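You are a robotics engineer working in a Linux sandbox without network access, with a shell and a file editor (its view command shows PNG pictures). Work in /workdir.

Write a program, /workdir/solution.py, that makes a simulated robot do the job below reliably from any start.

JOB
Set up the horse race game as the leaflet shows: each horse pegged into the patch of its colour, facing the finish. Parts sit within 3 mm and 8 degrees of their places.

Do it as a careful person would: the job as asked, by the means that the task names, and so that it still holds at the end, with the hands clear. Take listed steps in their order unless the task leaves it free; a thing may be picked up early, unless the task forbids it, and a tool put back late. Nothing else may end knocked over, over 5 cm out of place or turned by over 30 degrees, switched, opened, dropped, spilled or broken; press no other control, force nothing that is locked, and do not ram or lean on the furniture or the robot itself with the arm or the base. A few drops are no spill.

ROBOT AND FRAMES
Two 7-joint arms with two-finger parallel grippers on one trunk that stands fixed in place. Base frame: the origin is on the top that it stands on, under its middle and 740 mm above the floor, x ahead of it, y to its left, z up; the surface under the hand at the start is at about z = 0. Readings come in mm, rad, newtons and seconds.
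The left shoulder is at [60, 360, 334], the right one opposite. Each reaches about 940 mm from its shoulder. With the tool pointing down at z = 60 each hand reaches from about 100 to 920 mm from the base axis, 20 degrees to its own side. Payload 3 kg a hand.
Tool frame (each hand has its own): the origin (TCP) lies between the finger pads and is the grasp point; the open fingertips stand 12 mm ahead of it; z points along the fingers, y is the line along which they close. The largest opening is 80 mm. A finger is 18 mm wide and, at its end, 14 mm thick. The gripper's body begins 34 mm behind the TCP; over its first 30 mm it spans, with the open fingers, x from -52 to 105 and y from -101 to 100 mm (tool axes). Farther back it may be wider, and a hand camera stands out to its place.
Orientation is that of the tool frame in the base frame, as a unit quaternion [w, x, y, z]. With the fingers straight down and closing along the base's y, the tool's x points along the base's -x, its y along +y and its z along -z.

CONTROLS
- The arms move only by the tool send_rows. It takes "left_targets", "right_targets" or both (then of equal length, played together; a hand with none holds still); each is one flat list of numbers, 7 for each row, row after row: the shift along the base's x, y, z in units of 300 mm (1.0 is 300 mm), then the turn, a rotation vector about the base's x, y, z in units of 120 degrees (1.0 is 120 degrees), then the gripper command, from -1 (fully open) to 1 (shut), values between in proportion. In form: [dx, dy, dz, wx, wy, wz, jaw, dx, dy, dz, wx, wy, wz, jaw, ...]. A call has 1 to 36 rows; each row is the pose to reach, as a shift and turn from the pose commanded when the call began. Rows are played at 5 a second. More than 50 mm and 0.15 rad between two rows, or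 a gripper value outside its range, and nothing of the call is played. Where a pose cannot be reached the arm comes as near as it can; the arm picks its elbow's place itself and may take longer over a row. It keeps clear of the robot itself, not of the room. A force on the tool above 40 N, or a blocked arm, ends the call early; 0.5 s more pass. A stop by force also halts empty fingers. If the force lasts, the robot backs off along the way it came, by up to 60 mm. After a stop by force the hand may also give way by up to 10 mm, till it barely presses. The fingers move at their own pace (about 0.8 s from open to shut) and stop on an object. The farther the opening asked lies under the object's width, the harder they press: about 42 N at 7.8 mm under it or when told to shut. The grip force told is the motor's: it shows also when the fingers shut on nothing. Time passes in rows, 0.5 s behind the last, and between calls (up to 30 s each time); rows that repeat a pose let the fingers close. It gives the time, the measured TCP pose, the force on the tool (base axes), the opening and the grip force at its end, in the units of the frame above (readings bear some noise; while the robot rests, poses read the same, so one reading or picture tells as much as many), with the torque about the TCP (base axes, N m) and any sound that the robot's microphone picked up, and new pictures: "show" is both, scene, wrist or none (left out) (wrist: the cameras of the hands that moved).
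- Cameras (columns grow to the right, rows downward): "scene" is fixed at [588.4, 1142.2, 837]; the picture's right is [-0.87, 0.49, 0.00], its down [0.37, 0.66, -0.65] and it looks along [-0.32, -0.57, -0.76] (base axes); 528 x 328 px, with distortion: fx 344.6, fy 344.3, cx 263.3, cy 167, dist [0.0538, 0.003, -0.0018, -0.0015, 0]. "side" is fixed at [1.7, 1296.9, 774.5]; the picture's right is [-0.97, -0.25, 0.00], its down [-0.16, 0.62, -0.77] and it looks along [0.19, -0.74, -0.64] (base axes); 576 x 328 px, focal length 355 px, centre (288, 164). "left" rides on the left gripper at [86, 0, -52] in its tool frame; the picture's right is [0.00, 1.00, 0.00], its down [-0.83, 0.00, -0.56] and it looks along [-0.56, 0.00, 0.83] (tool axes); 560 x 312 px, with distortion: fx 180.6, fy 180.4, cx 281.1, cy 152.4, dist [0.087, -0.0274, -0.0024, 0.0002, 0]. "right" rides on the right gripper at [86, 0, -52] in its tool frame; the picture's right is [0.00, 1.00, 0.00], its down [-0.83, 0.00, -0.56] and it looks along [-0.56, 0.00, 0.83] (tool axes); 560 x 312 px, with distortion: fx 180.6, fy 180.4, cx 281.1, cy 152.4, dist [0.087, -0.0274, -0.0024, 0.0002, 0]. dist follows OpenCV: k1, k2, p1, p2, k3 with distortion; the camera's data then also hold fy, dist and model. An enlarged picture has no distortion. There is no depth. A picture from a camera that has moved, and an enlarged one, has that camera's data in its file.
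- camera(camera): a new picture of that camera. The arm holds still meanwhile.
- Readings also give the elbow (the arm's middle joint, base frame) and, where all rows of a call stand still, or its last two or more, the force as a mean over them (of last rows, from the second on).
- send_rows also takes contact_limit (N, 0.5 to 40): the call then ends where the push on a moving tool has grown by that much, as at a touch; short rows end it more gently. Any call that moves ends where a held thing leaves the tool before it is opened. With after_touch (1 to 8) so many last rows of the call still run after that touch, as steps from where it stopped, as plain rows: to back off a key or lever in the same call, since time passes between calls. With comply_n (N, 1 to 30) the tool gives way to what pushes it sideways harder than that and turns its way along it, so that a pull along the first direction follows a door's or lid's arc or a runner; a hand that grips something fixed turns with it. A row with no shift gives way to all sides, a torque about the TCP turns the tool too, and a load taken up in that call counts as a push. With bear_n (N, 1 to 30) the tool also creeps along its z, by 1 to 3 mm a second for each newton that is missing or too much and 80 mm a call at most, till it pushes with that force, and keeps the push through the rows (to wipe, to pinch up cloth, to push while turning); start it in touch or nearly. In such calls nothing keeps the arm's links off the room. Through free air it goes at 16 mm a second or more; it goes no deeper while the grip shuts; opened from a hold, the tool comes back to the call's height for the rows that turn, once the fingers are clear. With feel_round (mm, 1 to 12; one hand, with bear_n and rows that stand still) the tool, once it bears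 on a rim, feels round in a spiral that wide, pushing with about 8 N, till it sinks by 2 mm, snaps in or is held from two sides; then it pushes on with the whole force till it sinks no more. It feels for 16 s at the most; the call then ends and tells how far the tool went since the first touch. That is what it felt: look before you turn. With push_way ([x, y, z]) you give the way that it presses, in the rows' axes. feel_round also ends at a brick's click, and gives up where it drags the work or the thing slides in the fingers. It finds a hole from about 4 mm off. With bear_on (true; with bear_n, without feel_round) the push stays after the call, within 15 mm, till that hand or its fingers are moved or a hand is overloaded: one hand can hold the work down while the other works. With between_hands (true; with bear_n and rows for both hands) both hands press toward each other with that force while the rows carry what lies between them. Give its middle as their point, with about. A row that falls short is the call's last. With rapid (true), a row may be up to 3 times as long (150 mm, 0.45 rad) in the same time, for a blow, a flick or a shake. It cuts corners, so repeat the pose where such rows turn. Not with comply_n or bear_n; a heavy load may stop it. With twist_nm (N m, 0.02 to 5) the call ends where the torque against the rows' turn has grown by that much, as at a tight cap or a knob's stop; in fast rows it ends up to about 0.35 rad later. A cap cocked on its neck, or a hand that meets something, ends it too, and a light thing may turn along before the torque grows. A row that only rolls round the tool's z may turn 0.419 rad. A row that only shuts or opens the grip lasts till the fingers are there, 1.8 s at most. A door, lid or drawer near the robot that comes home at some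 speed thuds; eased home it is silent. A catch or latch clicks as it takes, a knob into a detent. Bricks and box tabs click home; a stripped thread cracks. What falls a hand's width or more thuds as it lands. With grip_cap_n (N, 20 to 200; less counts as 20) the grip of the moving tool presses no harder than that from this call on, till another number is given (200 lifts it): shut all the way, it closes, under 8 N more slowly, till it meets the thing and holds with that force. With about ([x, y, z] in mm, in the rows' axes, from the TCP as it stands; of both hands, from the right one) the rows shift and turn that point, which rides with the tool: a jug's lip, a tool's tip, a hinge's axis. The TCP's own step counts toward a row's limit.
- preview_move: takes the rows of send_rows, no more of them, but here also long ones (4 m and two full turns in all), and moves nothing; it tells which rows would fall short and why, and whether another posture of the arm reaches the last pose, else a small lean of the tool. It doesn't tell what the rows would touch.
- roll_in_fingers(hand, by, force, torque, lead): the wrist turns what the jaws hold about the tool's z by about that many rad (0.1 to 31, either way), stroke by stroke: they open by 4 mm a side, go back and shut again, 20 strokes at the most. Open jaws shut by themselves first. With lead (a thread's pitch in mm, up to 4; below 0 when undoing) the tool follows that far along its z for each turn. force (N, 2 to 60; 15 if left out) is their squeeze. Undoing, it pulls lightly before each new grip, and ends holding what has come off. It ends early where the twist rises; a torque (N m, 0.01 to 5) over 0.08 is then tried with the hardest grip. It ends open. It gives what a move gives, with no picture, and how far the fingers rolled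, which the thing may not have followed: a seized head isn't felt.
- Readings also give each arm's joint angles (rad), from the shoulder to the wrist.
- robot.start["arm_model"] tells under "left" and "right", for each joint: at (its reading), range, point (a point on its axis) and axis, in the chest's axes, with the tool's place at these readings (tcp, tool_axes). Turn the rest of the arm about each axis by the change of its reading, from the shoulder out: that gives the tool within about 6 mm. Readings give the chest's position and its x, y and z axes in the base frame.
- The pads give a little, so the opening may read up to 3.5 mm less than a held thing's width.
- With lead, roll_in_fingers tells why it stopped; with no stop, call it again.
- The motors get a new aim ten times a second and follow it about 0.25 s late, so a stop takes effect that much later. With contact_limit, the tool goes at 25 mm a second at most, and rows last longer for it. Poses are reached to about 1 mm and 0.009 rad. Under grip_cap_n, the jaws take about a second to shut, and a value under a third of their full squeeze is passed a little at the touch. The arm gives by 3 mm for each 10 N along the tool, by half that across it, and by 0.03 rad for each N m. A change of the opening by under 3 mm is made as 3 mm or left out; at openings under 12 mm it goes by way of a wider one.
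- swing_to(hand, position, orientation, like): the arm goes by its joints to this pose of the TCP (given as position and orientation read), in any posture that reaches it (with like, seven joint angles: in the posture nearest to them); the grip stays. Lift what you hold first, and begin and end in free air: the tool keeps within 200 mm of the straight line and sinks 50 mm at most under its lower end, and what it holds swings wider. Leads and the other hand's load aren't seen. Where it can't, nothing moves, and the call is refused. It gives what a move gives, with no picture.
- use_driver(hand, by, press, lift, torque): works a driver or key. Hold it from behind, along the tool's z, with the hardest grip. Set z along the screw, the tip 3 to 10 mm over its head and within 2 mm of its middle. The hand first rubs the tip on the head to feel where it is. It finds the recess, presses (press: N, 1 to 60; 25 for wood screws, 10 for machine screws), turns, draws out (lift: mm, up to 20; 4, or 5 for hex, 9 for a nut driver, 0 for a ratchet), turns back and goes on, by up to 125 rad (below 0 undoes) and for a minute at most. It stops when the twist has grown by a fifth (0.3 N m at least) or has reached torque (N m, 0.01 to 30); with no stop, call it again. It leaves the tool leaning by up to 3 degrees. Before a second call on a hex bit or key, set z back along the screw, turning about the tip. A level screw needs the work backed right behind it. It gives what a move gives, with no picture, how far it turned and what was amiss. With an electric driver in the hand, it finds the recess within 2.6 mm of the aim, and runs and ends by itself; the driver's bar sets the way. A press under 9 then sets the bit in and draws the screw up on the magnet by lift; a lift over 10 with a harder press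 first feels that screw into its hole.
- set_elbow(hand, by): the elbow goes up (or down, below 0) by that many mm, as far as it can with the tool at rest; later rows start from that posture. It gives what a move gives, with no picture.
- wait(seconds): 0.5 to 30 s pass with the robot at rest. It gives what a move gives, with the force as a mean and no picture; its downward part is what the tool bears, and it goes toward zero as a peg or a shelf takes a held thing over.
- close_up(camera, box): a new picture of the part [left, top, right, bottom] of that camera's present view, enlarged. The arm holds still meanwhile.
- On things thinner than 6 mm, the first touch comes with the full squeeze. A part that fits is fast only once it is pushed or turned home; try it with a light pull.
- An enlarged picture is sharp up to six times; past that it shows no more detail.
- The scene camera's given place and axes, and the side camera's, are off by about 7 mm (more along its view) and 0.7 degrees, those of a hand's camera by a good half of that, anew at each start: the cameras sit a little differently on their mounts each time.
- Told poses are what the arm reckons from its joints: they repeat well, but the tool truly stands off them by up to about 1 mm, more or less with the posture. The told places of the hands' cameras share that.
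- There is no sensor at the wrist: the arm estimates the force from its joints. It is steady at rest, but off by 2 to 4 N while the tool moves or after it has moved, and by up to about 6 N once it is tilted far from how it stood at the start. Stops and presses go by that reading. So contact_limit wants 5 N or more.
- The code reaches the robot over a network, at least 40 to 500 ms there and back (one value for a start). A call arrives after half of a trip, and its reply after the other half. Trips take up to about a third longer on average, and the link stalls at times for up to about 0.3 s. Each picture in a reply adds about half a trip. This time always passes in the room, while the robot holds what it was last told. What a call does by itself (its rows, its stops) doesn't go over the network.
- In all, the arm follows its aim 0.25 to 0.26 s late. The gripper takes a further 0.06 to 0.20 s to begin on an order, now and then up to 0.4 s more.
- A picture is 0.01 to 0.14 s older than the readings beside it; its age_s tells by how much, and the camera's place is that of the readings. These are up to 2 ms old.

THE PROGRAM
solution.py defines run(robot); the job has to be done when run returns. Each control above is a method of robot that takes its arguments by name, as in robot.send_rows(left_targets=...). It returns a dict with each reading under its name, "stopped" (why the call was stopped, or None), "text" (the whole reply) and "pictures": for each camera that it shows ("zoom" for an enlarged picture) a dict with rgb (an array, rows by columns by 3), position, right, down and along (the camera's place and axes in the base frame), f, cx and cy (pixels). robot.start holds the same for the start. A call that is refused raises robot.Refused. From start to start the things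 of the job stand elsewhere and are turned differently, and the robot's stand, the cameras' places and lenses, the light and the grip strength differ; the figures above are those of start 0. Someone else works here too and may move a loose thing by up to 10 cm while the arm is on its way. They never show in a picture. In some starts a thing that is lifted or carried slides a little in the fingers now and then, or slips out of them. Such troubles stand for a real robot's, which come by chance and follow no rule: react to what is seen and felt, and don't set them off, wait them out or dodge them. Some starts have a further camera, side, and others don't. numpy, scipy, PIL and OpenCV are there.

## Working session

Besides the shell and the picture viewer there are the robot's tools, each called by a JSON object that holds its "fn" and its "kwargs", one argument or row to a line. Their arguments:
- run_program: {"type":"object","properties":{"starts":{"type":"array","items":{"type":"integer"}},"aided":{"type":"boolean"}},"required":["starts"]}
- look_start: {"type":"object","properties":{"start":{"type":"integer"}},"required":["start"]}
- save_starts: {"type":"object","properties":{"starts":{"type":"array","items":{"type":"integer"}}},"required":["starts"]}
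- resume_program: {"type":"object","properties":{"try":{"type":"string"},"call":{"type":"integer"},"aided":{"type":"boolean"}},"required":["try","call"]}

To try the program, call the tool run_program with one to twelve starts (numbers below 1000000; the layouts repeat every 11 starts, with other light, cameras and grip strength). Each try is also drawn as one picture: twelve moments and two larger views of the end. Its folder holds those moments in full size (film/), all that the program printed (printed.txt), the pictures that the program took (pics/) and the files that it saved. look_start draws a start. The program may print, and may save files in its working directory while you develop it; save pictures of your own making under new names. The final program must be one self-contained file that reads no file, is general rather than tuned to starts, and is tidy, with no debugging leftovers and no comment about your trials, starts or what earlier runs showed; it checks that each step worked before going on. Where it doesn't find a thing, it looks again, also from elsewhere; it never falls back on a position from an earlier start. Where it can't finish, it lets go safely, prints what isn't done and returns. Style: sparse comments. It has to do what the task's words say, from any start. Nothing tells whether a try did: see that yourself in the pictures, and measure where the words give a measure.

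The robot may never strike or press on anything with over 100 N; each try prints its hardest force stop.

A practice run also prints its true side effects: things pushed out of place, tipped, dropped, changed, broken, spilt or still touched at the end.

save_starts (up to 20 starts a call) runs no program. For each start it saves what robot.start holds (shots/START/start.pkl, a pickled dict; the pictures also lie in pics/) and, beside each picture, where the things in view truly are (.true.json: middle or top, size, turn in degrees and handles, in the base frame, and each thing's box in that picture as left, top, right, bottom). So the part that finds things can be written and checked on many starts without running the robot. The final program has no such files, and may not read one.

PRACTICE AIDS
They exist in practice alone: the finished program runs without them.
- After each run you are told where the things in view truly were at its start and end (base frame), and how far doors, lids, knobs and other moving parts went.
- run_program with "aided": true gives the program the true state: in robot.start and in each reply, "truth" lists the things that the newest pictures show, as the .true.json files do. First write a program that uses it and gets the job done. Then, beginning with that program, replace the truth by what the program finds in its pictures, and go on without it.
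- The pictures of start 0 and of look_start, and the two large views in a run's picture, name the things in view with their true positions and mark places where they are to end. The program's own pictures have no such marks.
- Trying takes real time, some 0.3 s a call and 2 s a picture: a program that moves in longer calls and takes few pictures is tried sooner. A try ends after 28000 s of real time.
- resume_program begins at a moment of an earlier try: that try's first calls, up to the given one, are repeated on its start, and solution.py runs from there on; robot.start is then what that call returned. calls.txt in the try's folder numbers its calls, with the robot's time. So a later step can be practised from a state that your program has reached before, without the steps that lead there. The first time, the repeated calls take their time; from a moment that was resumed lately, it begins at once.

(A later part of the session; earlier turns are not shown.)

{"fn": "run_program", "kwargs": {
  "starts": [1650,1651,1652,1653,1654,1655,1656,1657,1658,1659,1660]
}}

```text
start 1650: the program ran to its end; ended at 969 s after 569 calls; force stops 0; side effects: none; picture: runs/064_start1650/film.png
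truly, at the start (base frame, mm): race track board middle [319.0, 469.0, 11.0], turned -92.0 degrees; red horse middle [503.0, 848.0, 25.0], turned -177.0 degrees; blue horse middle [320.0, 925.0, 25.0], turned -27.0 degrees; yellow horse middle [109.0, 737.0, 25.0], turned 20.0 degrees; purple horse middle [131.0, 869.0, 25.0], turned -136.0 degrees; orange horse middle [459.0, 687.0, 25.0], turned -16.0 degrees; black horse middle [57.0, 604.0, 25.0], turned -25.0 degrees; white fence middle [112.0, 222.0, 5.0], turned 52.0 degrees; white fence middle [79.0, 110.0, 20.0], turned 110.0 degrees; white fence middle [359.0, 203.0, 30.0], turned -90.0 degrees; white fence middle [122.0, 536.0, 20.0], turned 86.0 degrees; striped post middle [459.0, 251.0, 58.0], turned -90.0 degrees; striped post middle [459.0, 203.0, 58.0], turned -90.0 degrees; little gold cup middle [459.0, 155.0, 35.0], turned -90.0 degrees; finish beam middle [349.0, 103.0, 13.0], turned -95.0 degrees; vanilla ring donut middle [399.0, 14.0, 18.0], turned -82.0 degrees
truly, at the end (base frame, mm): race track board middle [317.0, 467.0, 11.0], turned -91.0 degrees; red horse middle [410.0, 596.0, 37.0], turned -91.0 degrees; blue horse middle [373.0, 534.0, 37.0], turned -91.0 degrees; yellow horse middle [338.0, 599.0, 37.0], turned -91.0 degrees; purple horse middle [301.0, 535.0, 37.0], turned -91.0 degrees; orange horse middle [266.0, 600.0, 37.0], turned -91.0 degrees; black horse middle [229.0, 536.0, 37.0], turned -91.0 degrees; white fence middle [195.0, 445.0, 32.0], turned -91.0 degrees; white fence middle [198.0, 573.0, 32.0], turned 89.0 degrees; white fence middle [439.0, 440.0, 32.0], turned 89.0 degrees; white fence middle [442.0, 568.0, 32.0], turned -91.0 degrees; striped post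 middle [437.0, 348.0, 60.0], turned -91.0 degrees; striped post middle [194.0, 353.0, 60.0], turned -3.0 degrees; little gold cup middle [333.0, 308.0, 37.0], turned -151.0 degrees; finish beam middle [315.0, 351.0, 110.0], turned -91.0 degrees
Setback: the fence is not down
Setback: the left arm has no way there
The game is set up.

start 1651: the program ran to its end; ended at 1168 s after 574 calls; force stops 0; side effects: none; picture: runs/064_start1651/film.png
truly, at the start (base frame, mm): race track board middle [361.0, 276.0, 11.0], turned -90.0 degrees; red horse middle [353.0, 211.0, 28.0], turned 156.0 degrees; blue horse middle [307.0, 754.0, 25.0], turned -60.0 degrees; yellow horse middle [467.0, 573.0, 25.0], turned 84.0 degrees; purple horse middle [162.0, 492.0, 25.0], turned -148.0 degrees; orange horse middle [464.0, 664.0, 25.0], turned 68.0 degrees; black horse middle [393.0, 682.0, 25.0], turned 173.0 degrees; white fence middle [216.0, -4.0, 30.0], turned -92.0 degrees; white fence middle [261.0, -5.0, 30.0], turned -92.0 degrees; white fence middle [123.0, -16.0, 20.0], turned 61.0 degrees; white fence middle [351.0, -9.0, 30.0], turned -92.0 degrees; striped post middle [408.0, 37.0, 58.0], turned -92.0 degrees; striped post middle [406.0, -11.0, 58.0], turned -92.0 degrees; little gold cup middle [547.0, 22.0, 25.0], turned 60.0 degrees; finish beam middle [347.0, -110.0, 13.0], turned -87.0 degrees; race game leaflet middle [620.0, 269.0, 133.0], turned -89.0 degrees
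truly, at the end (base frame, mm): race track board middle [361.0, 276.0, 11.0], turned -90.0 degrees; red horse middle [451.0, 409.0, 37.0], turned -90.0 degrees; blue horse middle [415.0, 345.0, 37.0], turned -90.0 degrees; yellow horse middle [379.0, 408.0, 37.0], turned -90.0 degrees; purple horse middle [342.0, 344.0, 37.0], turned -90.0 degrees; orange horse middle [307.0, 409.0, 37.0], turned -90.0 degrees; black horse middle [270.0, 345.0, 37.0], turned 90.0 degrees; white fence middle [239.0, 380.0, 32.0], turned 90.0 degrees; white fence middle [482.0, 253.0, 32.0], turned 90.0 degrees; white fence middle [239.0, 252.0, 32.0], turned -89.0 degrees; white fence middle [483.0, 380.0, 32.0], turned -90.0 degrees; striped post middle [483.0, 160.0, 60.0], turned -63.0 degrees; striped post middle [239.0, 160.0, 60.0], turned 136.0 degrees; little gold cup middle [379.0, 119.0, 37.0], turned 120.0 degrees; finish beam middle [362.0, 161.0, 110.0], turned 90.0 degrees
Setback: the blue horse slipped out
The game is set up.

start 1652: the program ran to its end; ended at 849 s after 498 calls; force stops 0; side effects: none; picture: runs/064_start1652/film.png
truly, at the start (base frame, mm): race track board middle [335.0, 180.0, 11.0], turned -90.0 degrees; red horse middle [531.0, 466.0, 25.0], turned -77.0 degrees; blue horse middle [477.0, 602.0, 25.0], turned -172.0 degrees; yellow horse middle [100.0, 173.0, 25.0], turned -136.0 degrees; purple horse middle [112.0, 570.0, 25.0], turned 3.0 degrees; orange horse middle [469.0, 404.0, 25.0], turned -43.0 degrees; black horse middle [378.0, 653.0, 25.0], turned -178.0 degrees; white fence middle [217.0, -130.0, 30.0], turned -54.0 degrees; white fence middle [129.0, -130.0, 20.0], turned -99.0 degrees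; white fence middle [316.0, -101.0, 30.0], turned -94.0 degrees; white fence middle [361.0, -104.0, 30.0], turned -94.0 degrees; striped post middle [419.0, -60.0, 58.0], turned -94.0 degrees; striped post middle [416.0, -108.0, 58.0], turned -94.0 degrees; little gold cup middle [501.0, -107.0, 12.0], turned 93.0 degrees; finish beam middle [332.0, -210.0, 13.0], turned -92.0 degrees; race game leaflet middle [608.0, 142.0, 133.0], turned -88.0 degrees
truly, at the end (base frame, mm): race track board middle [336.0, 180.0, 11.0], turned -90.0 degrees; red horse middle [426.0, 312.0, 37.0], turned -90.0 degrees; blue horse middle [390.0, 248.0, 37.0], turned -90.0 degrees; yellow horse middle [354.0, 312.0, 37.0], turned -90.0 degrees; purple horse middle [318.0, 248.0, 37.0], turned -90.0 degrees; orange horse middle [282.0, 312.0, 37.0], turned -90.0 degrees; black horse middle [246.0, 248.0, 37.0], turned -90.0 degrees; white fence middle [214.0, 156.0, 32.0], turned -90.0 degrees; white fence middle [214.0, 284.0, 32.0], turned 90.0 degrees; white fence middle [458.0, 156.0, 32.0], turned -90.0 degrees; white fence middle [458.0, 285.0, 32.0], turned -90.0 degrees; striped post middle [458.0, 64.0, 60.0], turned -169.0 degrees; striped post middle [214.0, 64.0, 60.0], turned 41.0 degrees; little gold cup middle [354.0, 22.0, 37.0], turned 15.0 degrees; finish beam middle [337.0, 64.0, 110.0], turned -90.0 degrees
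Setback: the left arm has no way there
The game is set up.

start 1653: the program ran to its end; ended at 823 s after 446 calls; force stops 0; side effects: none; picture: runs/064_start1653/film.png
truly, at the start (base frame, mm): race track board middle [333.0, 36.0, 11.0], turned -86.0 degrees; red horse middle [214.0, 465.0, 25.0], turned -81.0 degrees; blue horse middle [457.0, 277.0, 25.0], turned 90.0 degrees; yellow horse middle [279.0, 502.0, 25.0], turned 74.0 degrees; purple horse middle [59.0, 175.0, 25.0], turned 123.0 degrees; orange horse middle [500.0, 296.0, 25.0], turned -97.0 degrees; black horse middle [438.0, 504.0, 25.0], turned -158.0 degrees; white fence middle [225.0, -248.0, 30.0], turned -90.0 degrees; white fence middle [93.0, -128.0, 20.0], turned 95.0 degrees; white fence middle [315.0, -248.0, 30.0], turned -90.0 degrees; white fence middle [111.0, -207.0, 20.0], turned -1.0 degrees; striped post middle [415.0, -200.0, 58.0], turned -90.0 degrees; striped post middle [415.0, -248.0, 58.0], turned -90.0 degrees; little gold cup middle [516.0, -275.0, 25.0], turned 66.0 degrees; finish beam middle [357.0, -355.0, 13.0], turned -85.0 degrees; race game leaflet middle [615.0, 16.0, 133.0], turned -90.0 degrees
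truly, at the end (base frame, mm): race track board middle [334.0, 37.0, 11.0], turned -86.0 degrees; red horse middle [415.0, 175.0, 37.0], turned -86.0 degrees; blue horse middle [383.0, 108.0, 37.0], turned -86.0 degrees; yellow horse middle [343.0, 169.0, 37.0], turned -86.0 degrees; purple horse middle [311.0, 103.0, 37.0], turned -86.0 degrees; orange horse middle [271.0, 165.0, 37.0], turned -86.0 degrees; black horse middle [240.0, 98.0, 37.0], turned -86.0 degrees; white fence middle [457.0, 21.0, 32.0], turned -86.0 degrees; white fence middle [205.0, 132.0, 32.0], turned -86.0 degrees; white fence middle [449.0, 149.0, 32.0], turned -86.0 degrees; white fence middle [214.0, 5.0, 32.0], turned -86.0 degrees; striped post middle [464.0, -71.0, 60.0], turned -71.0 degrees; striped post middle [220.0, -87.0, 60.0], turned -145.0 degrees; little gold cup middle [362.0, -120.0, 37.0], turned -127.0 degrees; finish beam middle [341.0, -79.0, 110.0], turned 94.0 degrees
The game is set up.

start 1654: the program ran to its end; ended at 671 s after 422 calls; force stops 0; side effects: none; picture: runs/064_start1654/film.png
truly, at the start (base frame, mm): race track board middle [310.0, 385.0, 11.0], turned -91.0 degrees; red horse middle [527.0, 663.0, 25.0], turned -47.0 degrees; blue horse middle [157.0, 776.0, 25.0], turned -36.0 degrees; yellow horse middle [250.0, 637.0, 35.0], turned -90.0 degrees; purple horse middle [484.0, 814.0, 25.0], turned -153.0 degrees; orange horse middle [59.0, 637.0, 25.0], turned -143.0 degrees; black horse middle [377.0, 809.0, 25.0], turned 11.0 degrees; white fence middle [225.0, 102.0, 30.0], turned -90.0 degrees; white fence middle [270.0, 102.0, 30.0], turned -90.0 degrees; white fence middle [315.0, 102.0, 30.0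], turned -90.0 degrees; white fence middle [549.0, 97.0, 20.0], turned 47.0 degrees; striped post middle [415.0, 150.0, 58.0], turned -90.0 degrees; striped post middle [415.0, 102.0, 58.0], turned -90.0 degrees; little gold cup middle [129.0, 180.0, 25.0], turned 147.0 degrees; finish beam middle [274.0, -6.0, 13.0], turned -89.0 degrees; vanilla ring donut middle [399.0, -86.0, 18.0], turned -82.0 degrees
truly, at the end (base frame, mm): race track board middle [309.0, 385.0, 11.0], turned -91.0 degrees; red horse middle [400.0, 516.0, 37.0], turned -91.0 degrees; blue horse middle [364.0, 453.0, 37.0], turned -91.0 degrees; yellow horse middle [328.0, 517.0, 37.0], turned -90.0 degrees; purple horse middle [291.0, 454.0, 37.0], turned -91.0 degrees; orange horse middle [257.0, 518.0, 37.0], turned -91.0 degrees; black horse middle [219.0, 455.0, 37.0], turned -91.0 degrees; white fence middle [188.0, 491.0, 32.0], turned 89.0 degrees; white fence middle [186.0, 363.0, 32.0], turned -91.0 degrees; white fence middle [432.0, 487.0, 32.0], turned -91.0 degrees; white fence middle [430.0, 359.0, 32.0], turned -91.0 degrees; striped post middle [429.0, 268.0, 60.0], turned -91.0 degrees; striped post middle [185.0, 271.0, 60.0], turned -2.0 degrees; little gold cup middle [325.0, 227.0, 37.0], turned 116.0 degrees; finish beam middle [308.0, 270.0, 110.0], turned -91.0 degrees
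The game is set up.

start 1655: the program ran to its end; ended at 744 s after 462 calls; force stops 0; side effects: none; picture: runs/064_start1655/film.png
truly, at the start (base frame, mm): race track board middle [343.0, 383.0, 11.0], turned -89.0 degrees; red horse middle [83.0, 662.0, 25.0], turned -25.0 degrees; blue horse middle [512.0, 700.0, 25.0], turned 83.0 degrees; yellow horse middle [460.0, 629.0, 25.0], turned 163.0 degrees; purple horse middle [182.0, 675.0, 6.0], turned 164.0 degrees; orange horse middle [63.0, 496.0, 25.0], turned -127.0 degrees; black horse middle [353.0, 827.0, 25.0], turned -46.0 degrees; white fence middle [216.0, 72.0, 30.0], turned 125.0 degrees; white fence middle [270.0, 102.0, 30.0], turned -90.0 degrees; white fence middle [328.0, 179.0, 20.0], turned -179.0 degrees; white fence middle [360.0, 102.0, 30.0], turned -90.0 degrees; striped post middle [415.0, 150.0, 58.0], turned -90.0 degrees; striped post middle [415.0, 102.0, 58.0], turned -90.0 degrees; little gold cup middle [519.0, 115.0, 25.0], turned -154.0 degrees; finish beam middle [271.0, -6.0, 13.0], turned -89.0 degrees; vanilla ring donut middle [399.0, -86.0, 18.0], turned -82.0 degrees
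truly, at the end (base frame, mm): race track board middle [343.0, 383.0, 11.0], turned -88.0 degrees; red horse middle [429.0, 517.0, 37.0], turned -88.0 degrees; blue horse middle [395.0, 452.0, 37.0], turned -89.0 degrees; yellow horse middle [357.0, 515.0, 37.0], turned -88.0 degrees; purple horse middle [323.0, 450.0, 37.0], turned -88.0 degrees; orange horse middle [285.0, 513.0, 37.0], turned -89.0 degrees; black horse middle [251.0, 448.0, 37.0], turned -88.0 degrees; white fence middle [221.0, 356.0, 32.0], turned -88.0 degrees; white fence middle [217.0, 483.0, 32.0], turned 92.0 degrees; white fence middle [462.0, 490.0, 32.0], turned -89.0 degrees; white fence middle [465.0, 362.0, 32.0], turned 92.0 degrees; striped post middle [468.0, 271.0, 60.0], turned -44.0 degrees; striped post middle [224.0, 263.0, 60.0], turned -45.0 degrees; little gold cup middle [365.0, 225.0, 37.0], turned -33.0 degrees; finish beam middle [347.0, 267.0, 110.0], turned -88.0 degrees
The game is set up.

start 1656: the program ran to its end; ended at 780 s after 445 calls; force stops 0; side effects: none; picture: runs/064_start1656/film.png
truly, at the start (base frame, mm): race track board middle [325.0, 272.0, 11.0], turned -91.0 degrees; red horse middle [330.0, 749.0, 25.0], turned 58.0 degrees; blue horse middle [512.0, 582.0, 25.0], turned 6.0 degrees; yellow horse middle [218.0, 723.0, 25.0], turned 168.0 degrees; purple horse middle [78.0, 539.0, 25.0], turned 92.0 degrees; orange horse middle [169.0, 498.0, 25.0], turned -139.0 degrees; black horse middle [519.0, 642.0, 25.0], turned 111.0 degrees; white fence middle [72.0, 194.0, 20.0], turned -38.0 degrees; white fence middle [117.0, 28.0, 20.0], turned 41.0 degrees; white fence middle [322.0, -10.0, 30.0], turned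 -88.0 degrees; white fence middle [367.0, -8.0, 30.0], turned -88.0 degrees; striped post middle [420.0, 42.0, 58.0], turned -88.0 degrees; striped post middle [422.0, -6.0, 58.0], turned -88.0 degrees; little gold cup middle [72.0, -72.0, 25.0], turned -29.0 degrees; finish beam middle [466.0, -113.0, 13.0], turned 91.0 degrees; horse block middle [325.0, 580.0, 10.0], turned -90.0 degrees
truly, at the end (base frame, mm): race track board middle [325.0, 272.0, 11.0], turned -91.0 degrees; red horse middle [418.0, 402.0, 37.0], turned -91.0 degrees; blue horse middle [381.0, 339.0, 37.0], turned -92.0 degrees; yellow horse middle [347.0, 404.0, 37.0], turned -91.0 degrees; purple horse middle [309.0, 341.0, 37.0], turned -91.0 degrees; orange horse middle [275.0, 406.0, 37.0], turned -91.0 degrees; black horse middle [237.0, 343.0, 37.0], turned -92.0 degrees; white fence middle [206.0, 379.0, 32.0], turned 89.0 degrees; white fence middle [203.0, 251.0, 32.0], turned -91.0 degrees; white fence middle [447.0, 245.0, 32.0], turned -91.0 degrees; white fence middle [450.0, 373.0, 32.0], turned -92.0 degrees; striped post middle [445.0, 154.0, 60.0], turned -13.0 degrees; striped post middle [201.0, 160.0, 60.0], turned -149.0 degrees; little gold cup middle [340.0, 114.0, 37.0], turned 28.0 degrees; finish beam middle [323.0, 156.0, 110.0], turned -91.0 degrees
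The game is set up.

start 1657: the program ran to its end; ended at 820 s after 453 calls; force stops 0; side effects: none; picture: runs/064_start1657/film.png
truly, at the start (base frame, mm): race track board middle [335.0, 380.0, 11.0], turned -90.0 degrees; red horse middle [480.0, 681.0, 25.0], turned -138.0 degrees; blue horse middle [124.0, 643.0, 25.0], turned 101.0 degrees; yellow horse middle [471.0, 625.0, 25.0], turned -10.0 degrees; purple horse middle [135.0, 491.0, 25.0], turned -30.0 degrees; orange horse middle [400.0, 637.0, 35.0], turned -90.0 degrees; black horse middle [178.0, 647.0, 6.0], turned 148.0 degrees; white fence middle [241.0, 117.0, 30.0], turned -96.0 degrees; white fence middle [285.0, 112.0, 30.0], turned -96.0 degrees; white fence middle [111.0, 142.0, 20.0], turned 42.0 degrees; white fence middle [375.0, 103.0, 30.0], turned -96.0 degrees; striped post middle [434.0, 146.0, 58.0], turned -96.0 degrees; striped post middle [430.0, 98.0, 58.0], turned -96.0 degrees; little gold cup middle [516.0, 105.0, 25.0], turned 85.0 degrees; finish beam middle [335.0, -4.0, 13.0], turned -90.0 degrees; race game leaflet middle [607.0, 381.0, 133.0], turned -94.0 degrees
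truly, at the end (base frame, mm): race track board middle [334.0, 378.0, 11.0], turned -90.0 degrees; red horse middle [424.0, 511.0, 37.0], turned -90.0 degrees; blue horse middle [388.0, 446.0, 37.0], turned -90.0 degrees; yellow horse middle [351.0, 510.0, 37.0], turned -89.0 degrees; purple horse middle [316.0, 446.0, 37.0], turned -89.0 degrees; orange horse middle [280.0, 510.0, 37.0], turned -89.0 degrees; black horse middle [244.0, 445.0, 37.0], turned -90.0 degrees; white fence middle [212.0, 481.0, 32.0], turned 90.0 degrees; white fence middle [457.0, 355.0, 32.0], turned 90.0 degrees; white fence middle [212.0, 353.0, 32.0], turned 90.0 degrees; white fence middle [456.0, 482.0, 32.0], turned 90.0 degrees; striped post middle [457.0, 263.0, 60.0], turned 129.0 degrees; striped post middle [213.0, 261.0, 60.0], turned -50.0 degrees; little gold cup middle [353.0, 220.0, 37.0], turned 130.0 degrees; finish beam middle [334.0, 262.0, 110.0], turned -90.0 degrees
The game is set up.

start 1658: the program ran to its end; ended at 923 s after 556 calls; force stops 0; side effects: none; picture: runs/064_start1658/film.png
truly, at the start (base frame, mm): race track board middle [341.0, -512.0, 11.0], turned -92.0 degrees; red horse middle [325.0, -263.0, 35.0], turned -90.0 degrees; blue horse middle [475.0, -77.0, 25.0], turned -66.0 degrees; yellow horse middle [137.0, -238.0, 25.0], turned 24.0 degrees; purple horse middle [138.0, -473.0, 25.0], turned -153.0 degrees; orange horse middle [206.0, -82.0, 25.0], turned -10.0 degrees; black horse middle [544.0, -174.0, 25.0], turned -173.0 degrees; white fence middle [225.0, -798.0, 30.0], turned -90.0 degrees; white fence middle [270.0, -798.0, 30.0], turned -90.0 degrees; white fence middle [116.0, -595.0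, 20.0], turned -84.0 degrees; white fence middle [130.0, -774.0, 20.0], turned 31.0 degrees; striped post middle [415.0, -750.0, 58.0], turned -90.0 degrees; striped post middle [415.0, -798.0, 58.0], turned -90.0 degrees; little gold cup middle [469.0, -748.0, 25.0], turned -119.0 degrees; finish beam middle [375.0, -908.0, 13.0], turned -89.0 degrees; fence block middle [325.0, -798.0, 10.0], turned -90.0 degrees
truly, at the end (base frame, mm): race track board middle [337.0, -511.0, 11.0], turned -91.0 degrees; red horse middle [428.0, -379.0, 37.0], turned -91.0 degrees; blue horse middle [392.0, -443.0, 37.0], turned -91.0 degrees; yellow horse middle [356.0, -379.0, 37.0], turned -91.0 degrees; purple horse middle [320.0, -443.0, 37.0], turned -90.0 degrees; orange horse middle [284.0, -378.0, 37.0], turned -90.0 degrees; black horse middle [248.0, -442.0, 37.0], turned -91.0 degrees; white fence middle [215.0, -534.0, 32.0], turned 90.0 degrees; white fence middle [459.0, -536.0, 32.0], turned 89.0 degrees; white fence middle [460.0, -408.0, 32.0], turned -91.0 degrees; white fence middle [216.0, -406.0, 32.0], turned 89.0 degrees; striped post middle [458.0, -628.0, 60.0], turned 5.0 degrees; striped post middle [214.0, -625.0, 60.0], turned 75.0 degrees; little gold cup middle [354.0, -669.0, 37.0], turned 179.0 degrees; finish beam middle [335.0, -627.0, 110.0], turned -91.0 degrees
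Setback: the left arm has no way there
Setback: the fence was not handed over
Setback: the fence was not handed over
Setback: the fence was not handed over
The game is set up.

start 1659: the program ran to its end; ended at 1068 s after 515 calls; force stops 0; side effects: none; picture: runs/064_start1659/film.png
truly, at the start (base frame, mm): race track board middle [339.0, 478.0, 11.0], turned -93.0 degrees; red horse middle [150.0, 493.0, 25.0], turned 53.0 degrees; blue horse middle [301.0, 939.0, 25.0], turned -119.0 degrees; yellow horse middle [130.0, 828.0, 25.0], turned -157.0 degrees; purple horse middle [93.0, 645.0, 25.0], turned -3.0 degrees; orange horse middle [466.0, 715.0, 25.0], turned 111.0 degrees; black horse middle [554.0, 812.0, 25.0], turned 54.0 degrees; white fence middle [225.0, 202.0, 30.0], turned -90.0 degrees; white fence middle [270.0, 202.0, 30.0], turned -90.0 degrees; white fence middle [566.0, 179.0, 20.0], turned -141.0 degrees; white fence middle [360.0, 202.0, 30.0], turned -90.0 degrees; striped post middle [415.0, 250.0, 58.0], turned -90.0 degrees; striped post middle [415.0, 202.0, 58.0], turned -90.0 degrees; little gold cup middle [119.0, 229.0, 25.0], turned 120.0 degrees; finish beam middle [389.0, 87.0, 13.0], turned -88.0 degrees; horse block middle [325.0, 780.0, 10.0], turned -90.0 degrees
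truly, at the end (base frame, mm): race track board middle [338.0, 478.0, 11.0], turned -93.0 degrees; red horse middle [434.0, 606.0, 37.0], turned -92.0 degrees; blue horse middle [396.0, 544.0, 37.0], turned -93.0 degrees; yellow horse middle [362.0, 609.0, 37.0], turned -93.0 degrees; purple horse middle [323.0, 546.0, 37.0], turned -92.0 degrees; orange horse middle [290.0, 612.0, 37.0], turned -92.0 degrees; black horse middle [251.0, 550.0, 37.0], turned -92.0 degrees; white fence middle [221.0, 588.0, 32.0], turned 87.0 degrees; white fence middle [215.0, 460.0, 32.0], turned -93.0 degrees; white fence middle [459.0, 448.0, 32.0], turned -93.0 degrees; white fence middle [465.0, 576.0, 32.0], turned -93.0 degrees; striped post middle [455.0, 356.0, 60.0], turned -93.0 degrees; striped post middle [211.0, 367.0, 60.0], turned -5.0 degrees; little gold cup middle [349.0, 319.0, 37.0], turned 87.0 degrees; finish beam middle [333.0, 362.0, 110.0], turned -92.0 degrees
Setback: the black horse slipped out
Setback: the fence slipped out
Setback: the right arm was stopped
Setback: the post slipped out
The game is set up.

start 1660: the program ran to its end; ended at 2041 s after 1048 calls; force stops 0; side effects: none; picture: runs/064_start1660/film.png
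truly, at the start (base frame, mm): race track board middle [318.0, -27.0, 11.0], turned -90.0 degrees; red horse middle [83.0, 177.0, 25.0], turned 109.0 degrees; blue horse middle [475.0, 347.0, 25.0], turned -62.0 degrees; yellow horse middle [135.0, 166.0, 25.0], turned 102.0 degrees; purple horse middle [299.0, 317.0, 35.0], turned -90.0 degrees; orange horse middle [374.0, 231.0, 35.0], turned -90.0 degrees; black horse middle [302.0, 410.0, 25.0], turned 33.0 degrees; white fence middle [225.0, -298.0, 30.0], turned -90.0 degrees; white fence middle [80.0, -191.0, 20.0], turned 100.0 degrees; white fence middle [315.0, -298.0, 30.0], turned -90.0 degrees; white fence middle [577.0, -256.0, 20.0], turned -125.0 degrees; striped post middle [415.0, -250.0, 58.0], turned -90.0 degrees; striped post middle [415.0, -298.0, 58.0], turned -90.0 degrees; little gold cup middle [492.0, -331.0, 11.0], turned 77.0 degrees; finish beam middle [273.0, -408.0, 13.0], turned -94.0 degrees; race game leaflet middle [605.0, 28.0, 133.0], turned -92.0 degrees
truly, at the end (base frame, mm): race track board middle [318.0, -27.0, 11.0], turned -90.0 degrees; red horse middle [408.0, 104.0, 37.0], turned -90.0 degrees; blue horse middle [372.0, 40.0, 37.0], turned -90.0 degrees; yellow horse middle [337.0, 105.0, 37.0], turned -90.0 degrees; purple horse middle [300.0, 41.0, 37.0], turned -91.0 degrees; orange horse middle [264.0, 105.0, 37.0], turned -91.0 degrees; black horse middle [228.0, 41.0, 37.0], turned -90.0 degrees; white fence middle [196.0, -50.0, 32.0], turned 90.0 degrees; white fence middle [197.0, 78.0, 32.0], turned 90.0 degrees; white fence middle [439.0, -52.0, 32.0], turned 90.0 degrees; white fence middle [440.0, 76.0, 32.0], turned -91.0 degrees; striped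 post middle [439.0, -144.0, 60.0], turned 20.0 degrees; striped post middle [195.0, -142.0, 60.0], turned -45.0 degrees; little gold cup middle [335.0, -186.0, 37.0], turned -106.0 degrees; finish beam middle [317.0, -143.0, 110.0], turned 90.0 degrees; chocolate ring donut middle [241.0, -644.0, 18.0], turned 169.0 degrees
Setback: the board had to be looked for again
Setback: the cup is not down
Setback: there is no way to bring the cup to its place
Setback: the cup was missed
Setback: the beam did not go in
Setback: the beam did not go in
Setback: the right arm has no way there
Setback: the beam is not down
Setback: the post was not found
Setback: the posts are not up
Setback: the posts are not up
The game is set up.
```

```bash
cd /workdir; cmp solution.py dev/solution_064.py; cp -r src src_bak20; awk '{printf "%s:%s:%s ", $1,int($2),substr($4,1,2)}' runs/064_start1651/calls.txt | cut -c1-3600; echo; sed -n 110,222p src/i_survey.py
```

```text
1:0:cl 2:6:se 3:7:sw 4:10:sw 5:13:sw 6:17:sw 7:17:cl 8:18:cl 9:18:cl 10:19:cl 11:27:sw 12:29:sw 13:29:cl 14:32:sw 15:32:cl 16:39:sw 17:41:sw 18:41:cl 19:51:sw 20:54:sw 21:57:sw 22:60:sw 23:64:sw 24:66:sw 25:66:cl 26:70:sw 27:70:cl 28:75:sw 29:76:cl 30:81:sw 31:81:cl 32:82:cl 33:82:cl 34:83:cl 35:83:cl 36:84:cl 37:87:sw 38:91:sw 39:94:sw 40:94:cl 41:95:cl 42:95:cl 43:96:cl 44:96:cl 45:97:cl 46:97:cl 47:98:cl 48:101:sw 49:101:cl 50:101:cl 51:102:cl 52:102:cl 53:103:cl 54:103:cl 55:109:sw 56:110:cl 57:110:cl 58:111:cl 59:111:cl 60:112:cl 61:112:cl 62:115:sw 63:119:sw 64:119:cl 65:120:cl 66:120:cl 67:125:sw 68:126:cl 69:126:cl 70:127:cl 71:159:se 72:164:sw 73:164:pr 74:164:cl 75:168:se 76:169:se 77:171:se 78:171:cl 79:175:sw 80:177:sw 81:179:sw 82:182:sw 83:183:pr 84:183:cl 85:186:se 86:186:cl 87:189:se 88:190:cl 89:192:se 90:193:se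 91:193:cl 92:195:se 93:199:sw 94:202:sw 95:205:sw 96:207:sw 97:208:pr 98:208:cl 99:212:se 100:213:se 101:215:se 102:217:sw 103:218:cl 104:218:cl 105:219:cl 106:219:cl 107:221:sw 108:222:cl 109:222:cl 110:223:cl 111:223:cl 112:226:sw 113:226:cl 114:231:se 115:237:sw 116:237:pr 117:238:cl 118:241:se 119:243:se 120:244:se 121:245:cl 122:251:se 123:253:sw 124:258:sw 125:258:pr 126:263:sw 127:267:sw 128:267:pr 129:267:cl 130:268:cl 131:272:se 132:273:se 133:274:se 134:277:se 135:279:sw 136:281:sw 137:282:cl 138:287:sw 139:287:pr 140:287:cl 141:290:se 142:291:cl 143:293:se 144:297:se 145:297:cl 146:299:se 147:300:se 148:300:cl 149:304:se 150:309:sw 151:309:pr 152:310:cl 153:313:se 154:315:se 155:316:se 156:317:cl 157:320:se 158:326:sw 159:326:pr 160:328:sw 161:330:sw 162:331:pr 163:331:cl 164:332:cl 165:335:se 166:336:se 167:338:se 168:341:se 169:347:sw 170:350:sw 171:352:sw 172:355:sw 173:358:sw 174:358:cl 175:361:sw 176:361:pr 177:362:cl 178:365:se 179:366:cl 180:368:se 181:369:cl 182:371:se 183:372:se 184:372:cl 185:375:se 186:378:sw 187:378:pr 188:379:cl 189:383:sw 190:383:cl 191:384:cl 192:385:cl 193:385:cl 194:392:sw 195:392:cl 196:393:cl 197:393:cl 198:394:cl 199:425:se 200:429:sw 201:430:pr 202:430:cl 203:434:sw 204:434:cl 205:435:cl 206:435:cl 207:436:cl 208:439:sw 209:439:cl 210:445:sw 211:445:cl 212:446:cl 213:477:se 214:481:sw 215:482:pr 216:482:cl 217:484:se 218:488:sw 219:489:pr 220:489:cl 221:492:se 222:494:se 223:495:se 224:495:cl 225:500:sw 226:501:pr 227:502:pr 228:506:se 229:510:sw 230:510:pr 231:510:cl 232:514:se 233:514:cl 234:516:se 235:520:se 236:521:cl 237:522:se 238:524:se 239:524:cl 240:526:se 241:529:sw 242:532:sw 243:532:pr 244:533:cl 245:536:se 246:538:se 247:539:se 248:539:cl 249:543:sw 250:544:pr 251:548:se 252:549:pr 253:549:cl 254:552:se 255:552:cl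 256:555:se 257:558:se 258:558:cl 259:560:se 260:561:se 261:561:cl 262:564:se 263:568:sw 264:570:sw 265:572:sw 266:574:sw 267:574:pr 268:574:cl 269:578:se 270:579:se 271:581:se 272:581:cl 273:589:sw 274:593:sw 275:595:sw 276:598:sw 277:601:sw 278:602:pr 279:605:se 280:605:pr 281:606:cl 282:609:se 283:609:cl 284:612:se 285:612:cl 286:614:se 287:616:se 288:616:cl 289:620:sw 290:623:sw 291:627:sw 292:627:cl 293:628:cl 294:628:cl 295:628:cl 296:631:sw 297:632:cl 298:632:cl 299:633:cl 300:633:cl 301:645:se 302:648:sw 303:652:sw 304:652:pr 305:653:cl 306:656:se 307:657:se 308:659:se 309:659:cl 310:662:sw 311:664:sw 312:665:pr 313:665:cl 314:668:se 315:668:cl 316:670:se 317:672:sw 318:672:pr 319:673:cl 320:676:se 321:676:cl 322:679:se 323:684:se 324:684:cl 325:686:se 326:688:sw 327:688:pr 328:689:cl 329:690:se 330:692:sw 331:692:pr 332:693:cl 333:696:se 334:696:cl 335:699:se 336:704:se 337:705:cl 338:707:se 339:708:sw 340:708:pr 341:709:cl 342:712

        for i in np.argsort(cost)[:25]:
            if cost[i] < 10 and arm.is_free(q[i])[0] and arm.go(q[i]):
                taken.append(bearings[i])
                views.append(arm.look(target + lattice((-1, 1), (-1, 1), (0,)) * distances[i] / 4))
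                break
    result = calibrate(views, cell.board.T, give)
    if result:
        arm.mount, cell.board.T = result
    return bool(result)


def is_doubtful(thing, plans, blockers):
    """Whether the pictures show the place of a thing well, but not the thing."""
    if max(plan.worth(thing.centre, thing.shape.size / 3) for plan in plans) < .6:
        return False
    find = judge(thing, thing.T, plans, blockers)
    return find.score < SURE - .1 or thing.shape.offset(find.T, thing.T) > 6


def check_seat(cell, part, seat, views):
    """Whether the pictures show the part down in this seat or standing on its rims; if so, its pose is noted."""
    shape, reach, blockers = part.shape, PEG_REACH[part.shape], cell.obstructions(part)
    shares = [view.shows(apply(seat, shape.skin[::20]), blockers).mean() for view in views]
    views = [view for view, share in zip(views, shares) if share > max(.15, .7 * max(shares))]
    leans = [shift(z=PEG / 2) @ turn("y", np.degrees(np.arcsin(side * PEG / (2 * reach)))) for side in (1, -1) if reach]
    fits = [refine(shape, seat @ guess, views, SEAT_SLACK, seat, blockers=blockers) for guess in [EYE, shift(z=PEG)] + leans]
    T, support = max(fits, key=lambda fit: fit[1])
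    down = right_way_up(shape, fits[0][0], views, blockers)
    if fits[0][1] > max(BORNE_OUT, support - .06) and shape.offset(down, seat) < 4 + shape.size / 100:
        part.T = seat
    elif support > BORNE_OUT + .05 * (1 + part.doubts):
        part.T = right_way_up(shape, T, views, blockers)
    else:
        return False
    part.rivals = []
    return True


def find_fixtures(cell, views):
    shares = [view.shows(apply(cell.board.T, BOARD.skin[::50])).mean() for view in views]
    if cell.surveyed and max(shares, default=0) > .35:
        confirm_board(cell, views[np.argmax(shares)])
    x, y = cell.board.centre[:2]
    if cell.leaflet.T is None:
        finds = search(cell.leaflet, [Plan(view, (x + 140, y - 400), (720, y + 400), 4) for view in views], spots=3)
        cell.leaflet.T = finds[0].T if finds and finds[0].score > .45 else None
    sheet = cell.leaflet.solids()[:1]
    blockers = sheet + cell.part_solids()
    for block, other in itertools.permutations(cell.blocks):
        plans = [Plan(view, (-60, y - 520), (720, y + 600), 4, sheet, [cell.board] + [other] * other.known) for view in views]
        if not block.known or is_doubtful(block, plans, blockers):
            finds = [find for find in search(block, plans, blockers=blockers, spots=3)
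                     if find.score > .45 and clearance(other.solids(), apply(find.T, block.shape.centre)) > 20]
            if finds:
                cell.move_floor(block, finds[0].T)


def is_taken(cell, part, T):
    """Whether another known part is where this one would be at T."""
    taken = [solid for other in cell.parts if other.known and other is not part for solid in other.solids()]
    return (clearance(taken, apply(T, part.shape.skin[::7])) < .5).mean() >= .15


def unclaimed(cell, part, finds):
    """Those finds that are not some known part, with less credit for unlikely ones, the best first."""
    kept = []
    for score, T in finds:
        refuted = any(np.linalg.norm(apply(T, part.shape.centre) - spot) < 15 for spot in part.not_at)
        on_rims = T[2, 2] > .99 and T[2, 3] > BLOCK_HEIGHT + PEG / 2
        outside = T[0, 3] > 675 or (T[1, 3] < cell.board.T[1, 3] - NEXT_GAME and part.shape is not BEAM)
        if not is_taken(cell, part, T):
            kept.append(Find(score - .2 * refuted - .15 * outside - .04 * on_rims, T))
    return ranked(kept)


def tumbled_finds(part, seeds, plans, floors, blockers):
    poses = [find.T for seed in distinct(part.shape, seeds, part.shape.size, 2)
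             for find in tumble(part, apply(seed.T, part.shape.centre), plans, floors)]
    return [Find(score - .1, T) for score, T in (judge(part, T, plans, blockers, 12) for T in poses)]


def take_stock(cell, views, wanted=None):
    """Checks what is known against the pictures, and searches them for whatever is missing; less will do for a wanted part."""
    if not views:
        return
    find_fixtures(cell, views)
    y, floors, sheet = cell.board.centre[1], cell.floors(), cell.leaflet.solids()[:1]
    known, searched = [cell.board], {}
    plans = [Plan(view, (-60, y - 560), (720, y + 620), 2, sheet, known) for view in views]
    for part in cell.parts:
        if part.known and not cell.holder(part) and not cell.is_seated(part):
            part.known = not is_doubtful(part, plans, floors + sheet)
    for name, slot in cell.unfilled() if cell.surveyed else ():
        seat, lost = cell.board.T @ slot, [part for part in cell.parts if part.name == name and not part.known]
        if lost and not any(part.known and part.shape.offset(part.T, seat) < 15 for part in cell.parts):
            nearest = min(lost, key=lambda part: 100 if part.T is None else part.shape.offset(part.T, seat))
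            nearest.known = check_seat(cell, nearest, seat, views)
    known += [part for part in cell.parts if part.known]
    for part in [part for part in cell.parts[::-1] if not part.known]:
        if part.name not in searched:
            spots = {FENCE: 20, POST: 8}.get(part.shape, 10 if part.colour == "black" else 4)
            searched[part.name] = search(part, plans, floors, floors + sheet, spots)
        finds = unclaimed(cell, part, searched[part.name])
        if cell.surveyed and finds and finds[0].score < .9:
            finds = ranked(finds + unclaimed(cell, part, tumbled_finds(part, finds, plans, floors, floors + sheet)))
        if finds and finds[0].score > SURE - .13 * (part is wanted):
            near = [find for find in finds if find.score > finds[0].score - .15 and part.shape.offset(find.T, finds[0].T) < 70]
            part.T, *part.rivals = [find.T for find in distinct(part.shape, near, 6, 4)]
            part.known, part.is_sure = True, finds[0].score > SURE
            known.append(part)


def hunt(cell, part, views=()):
```

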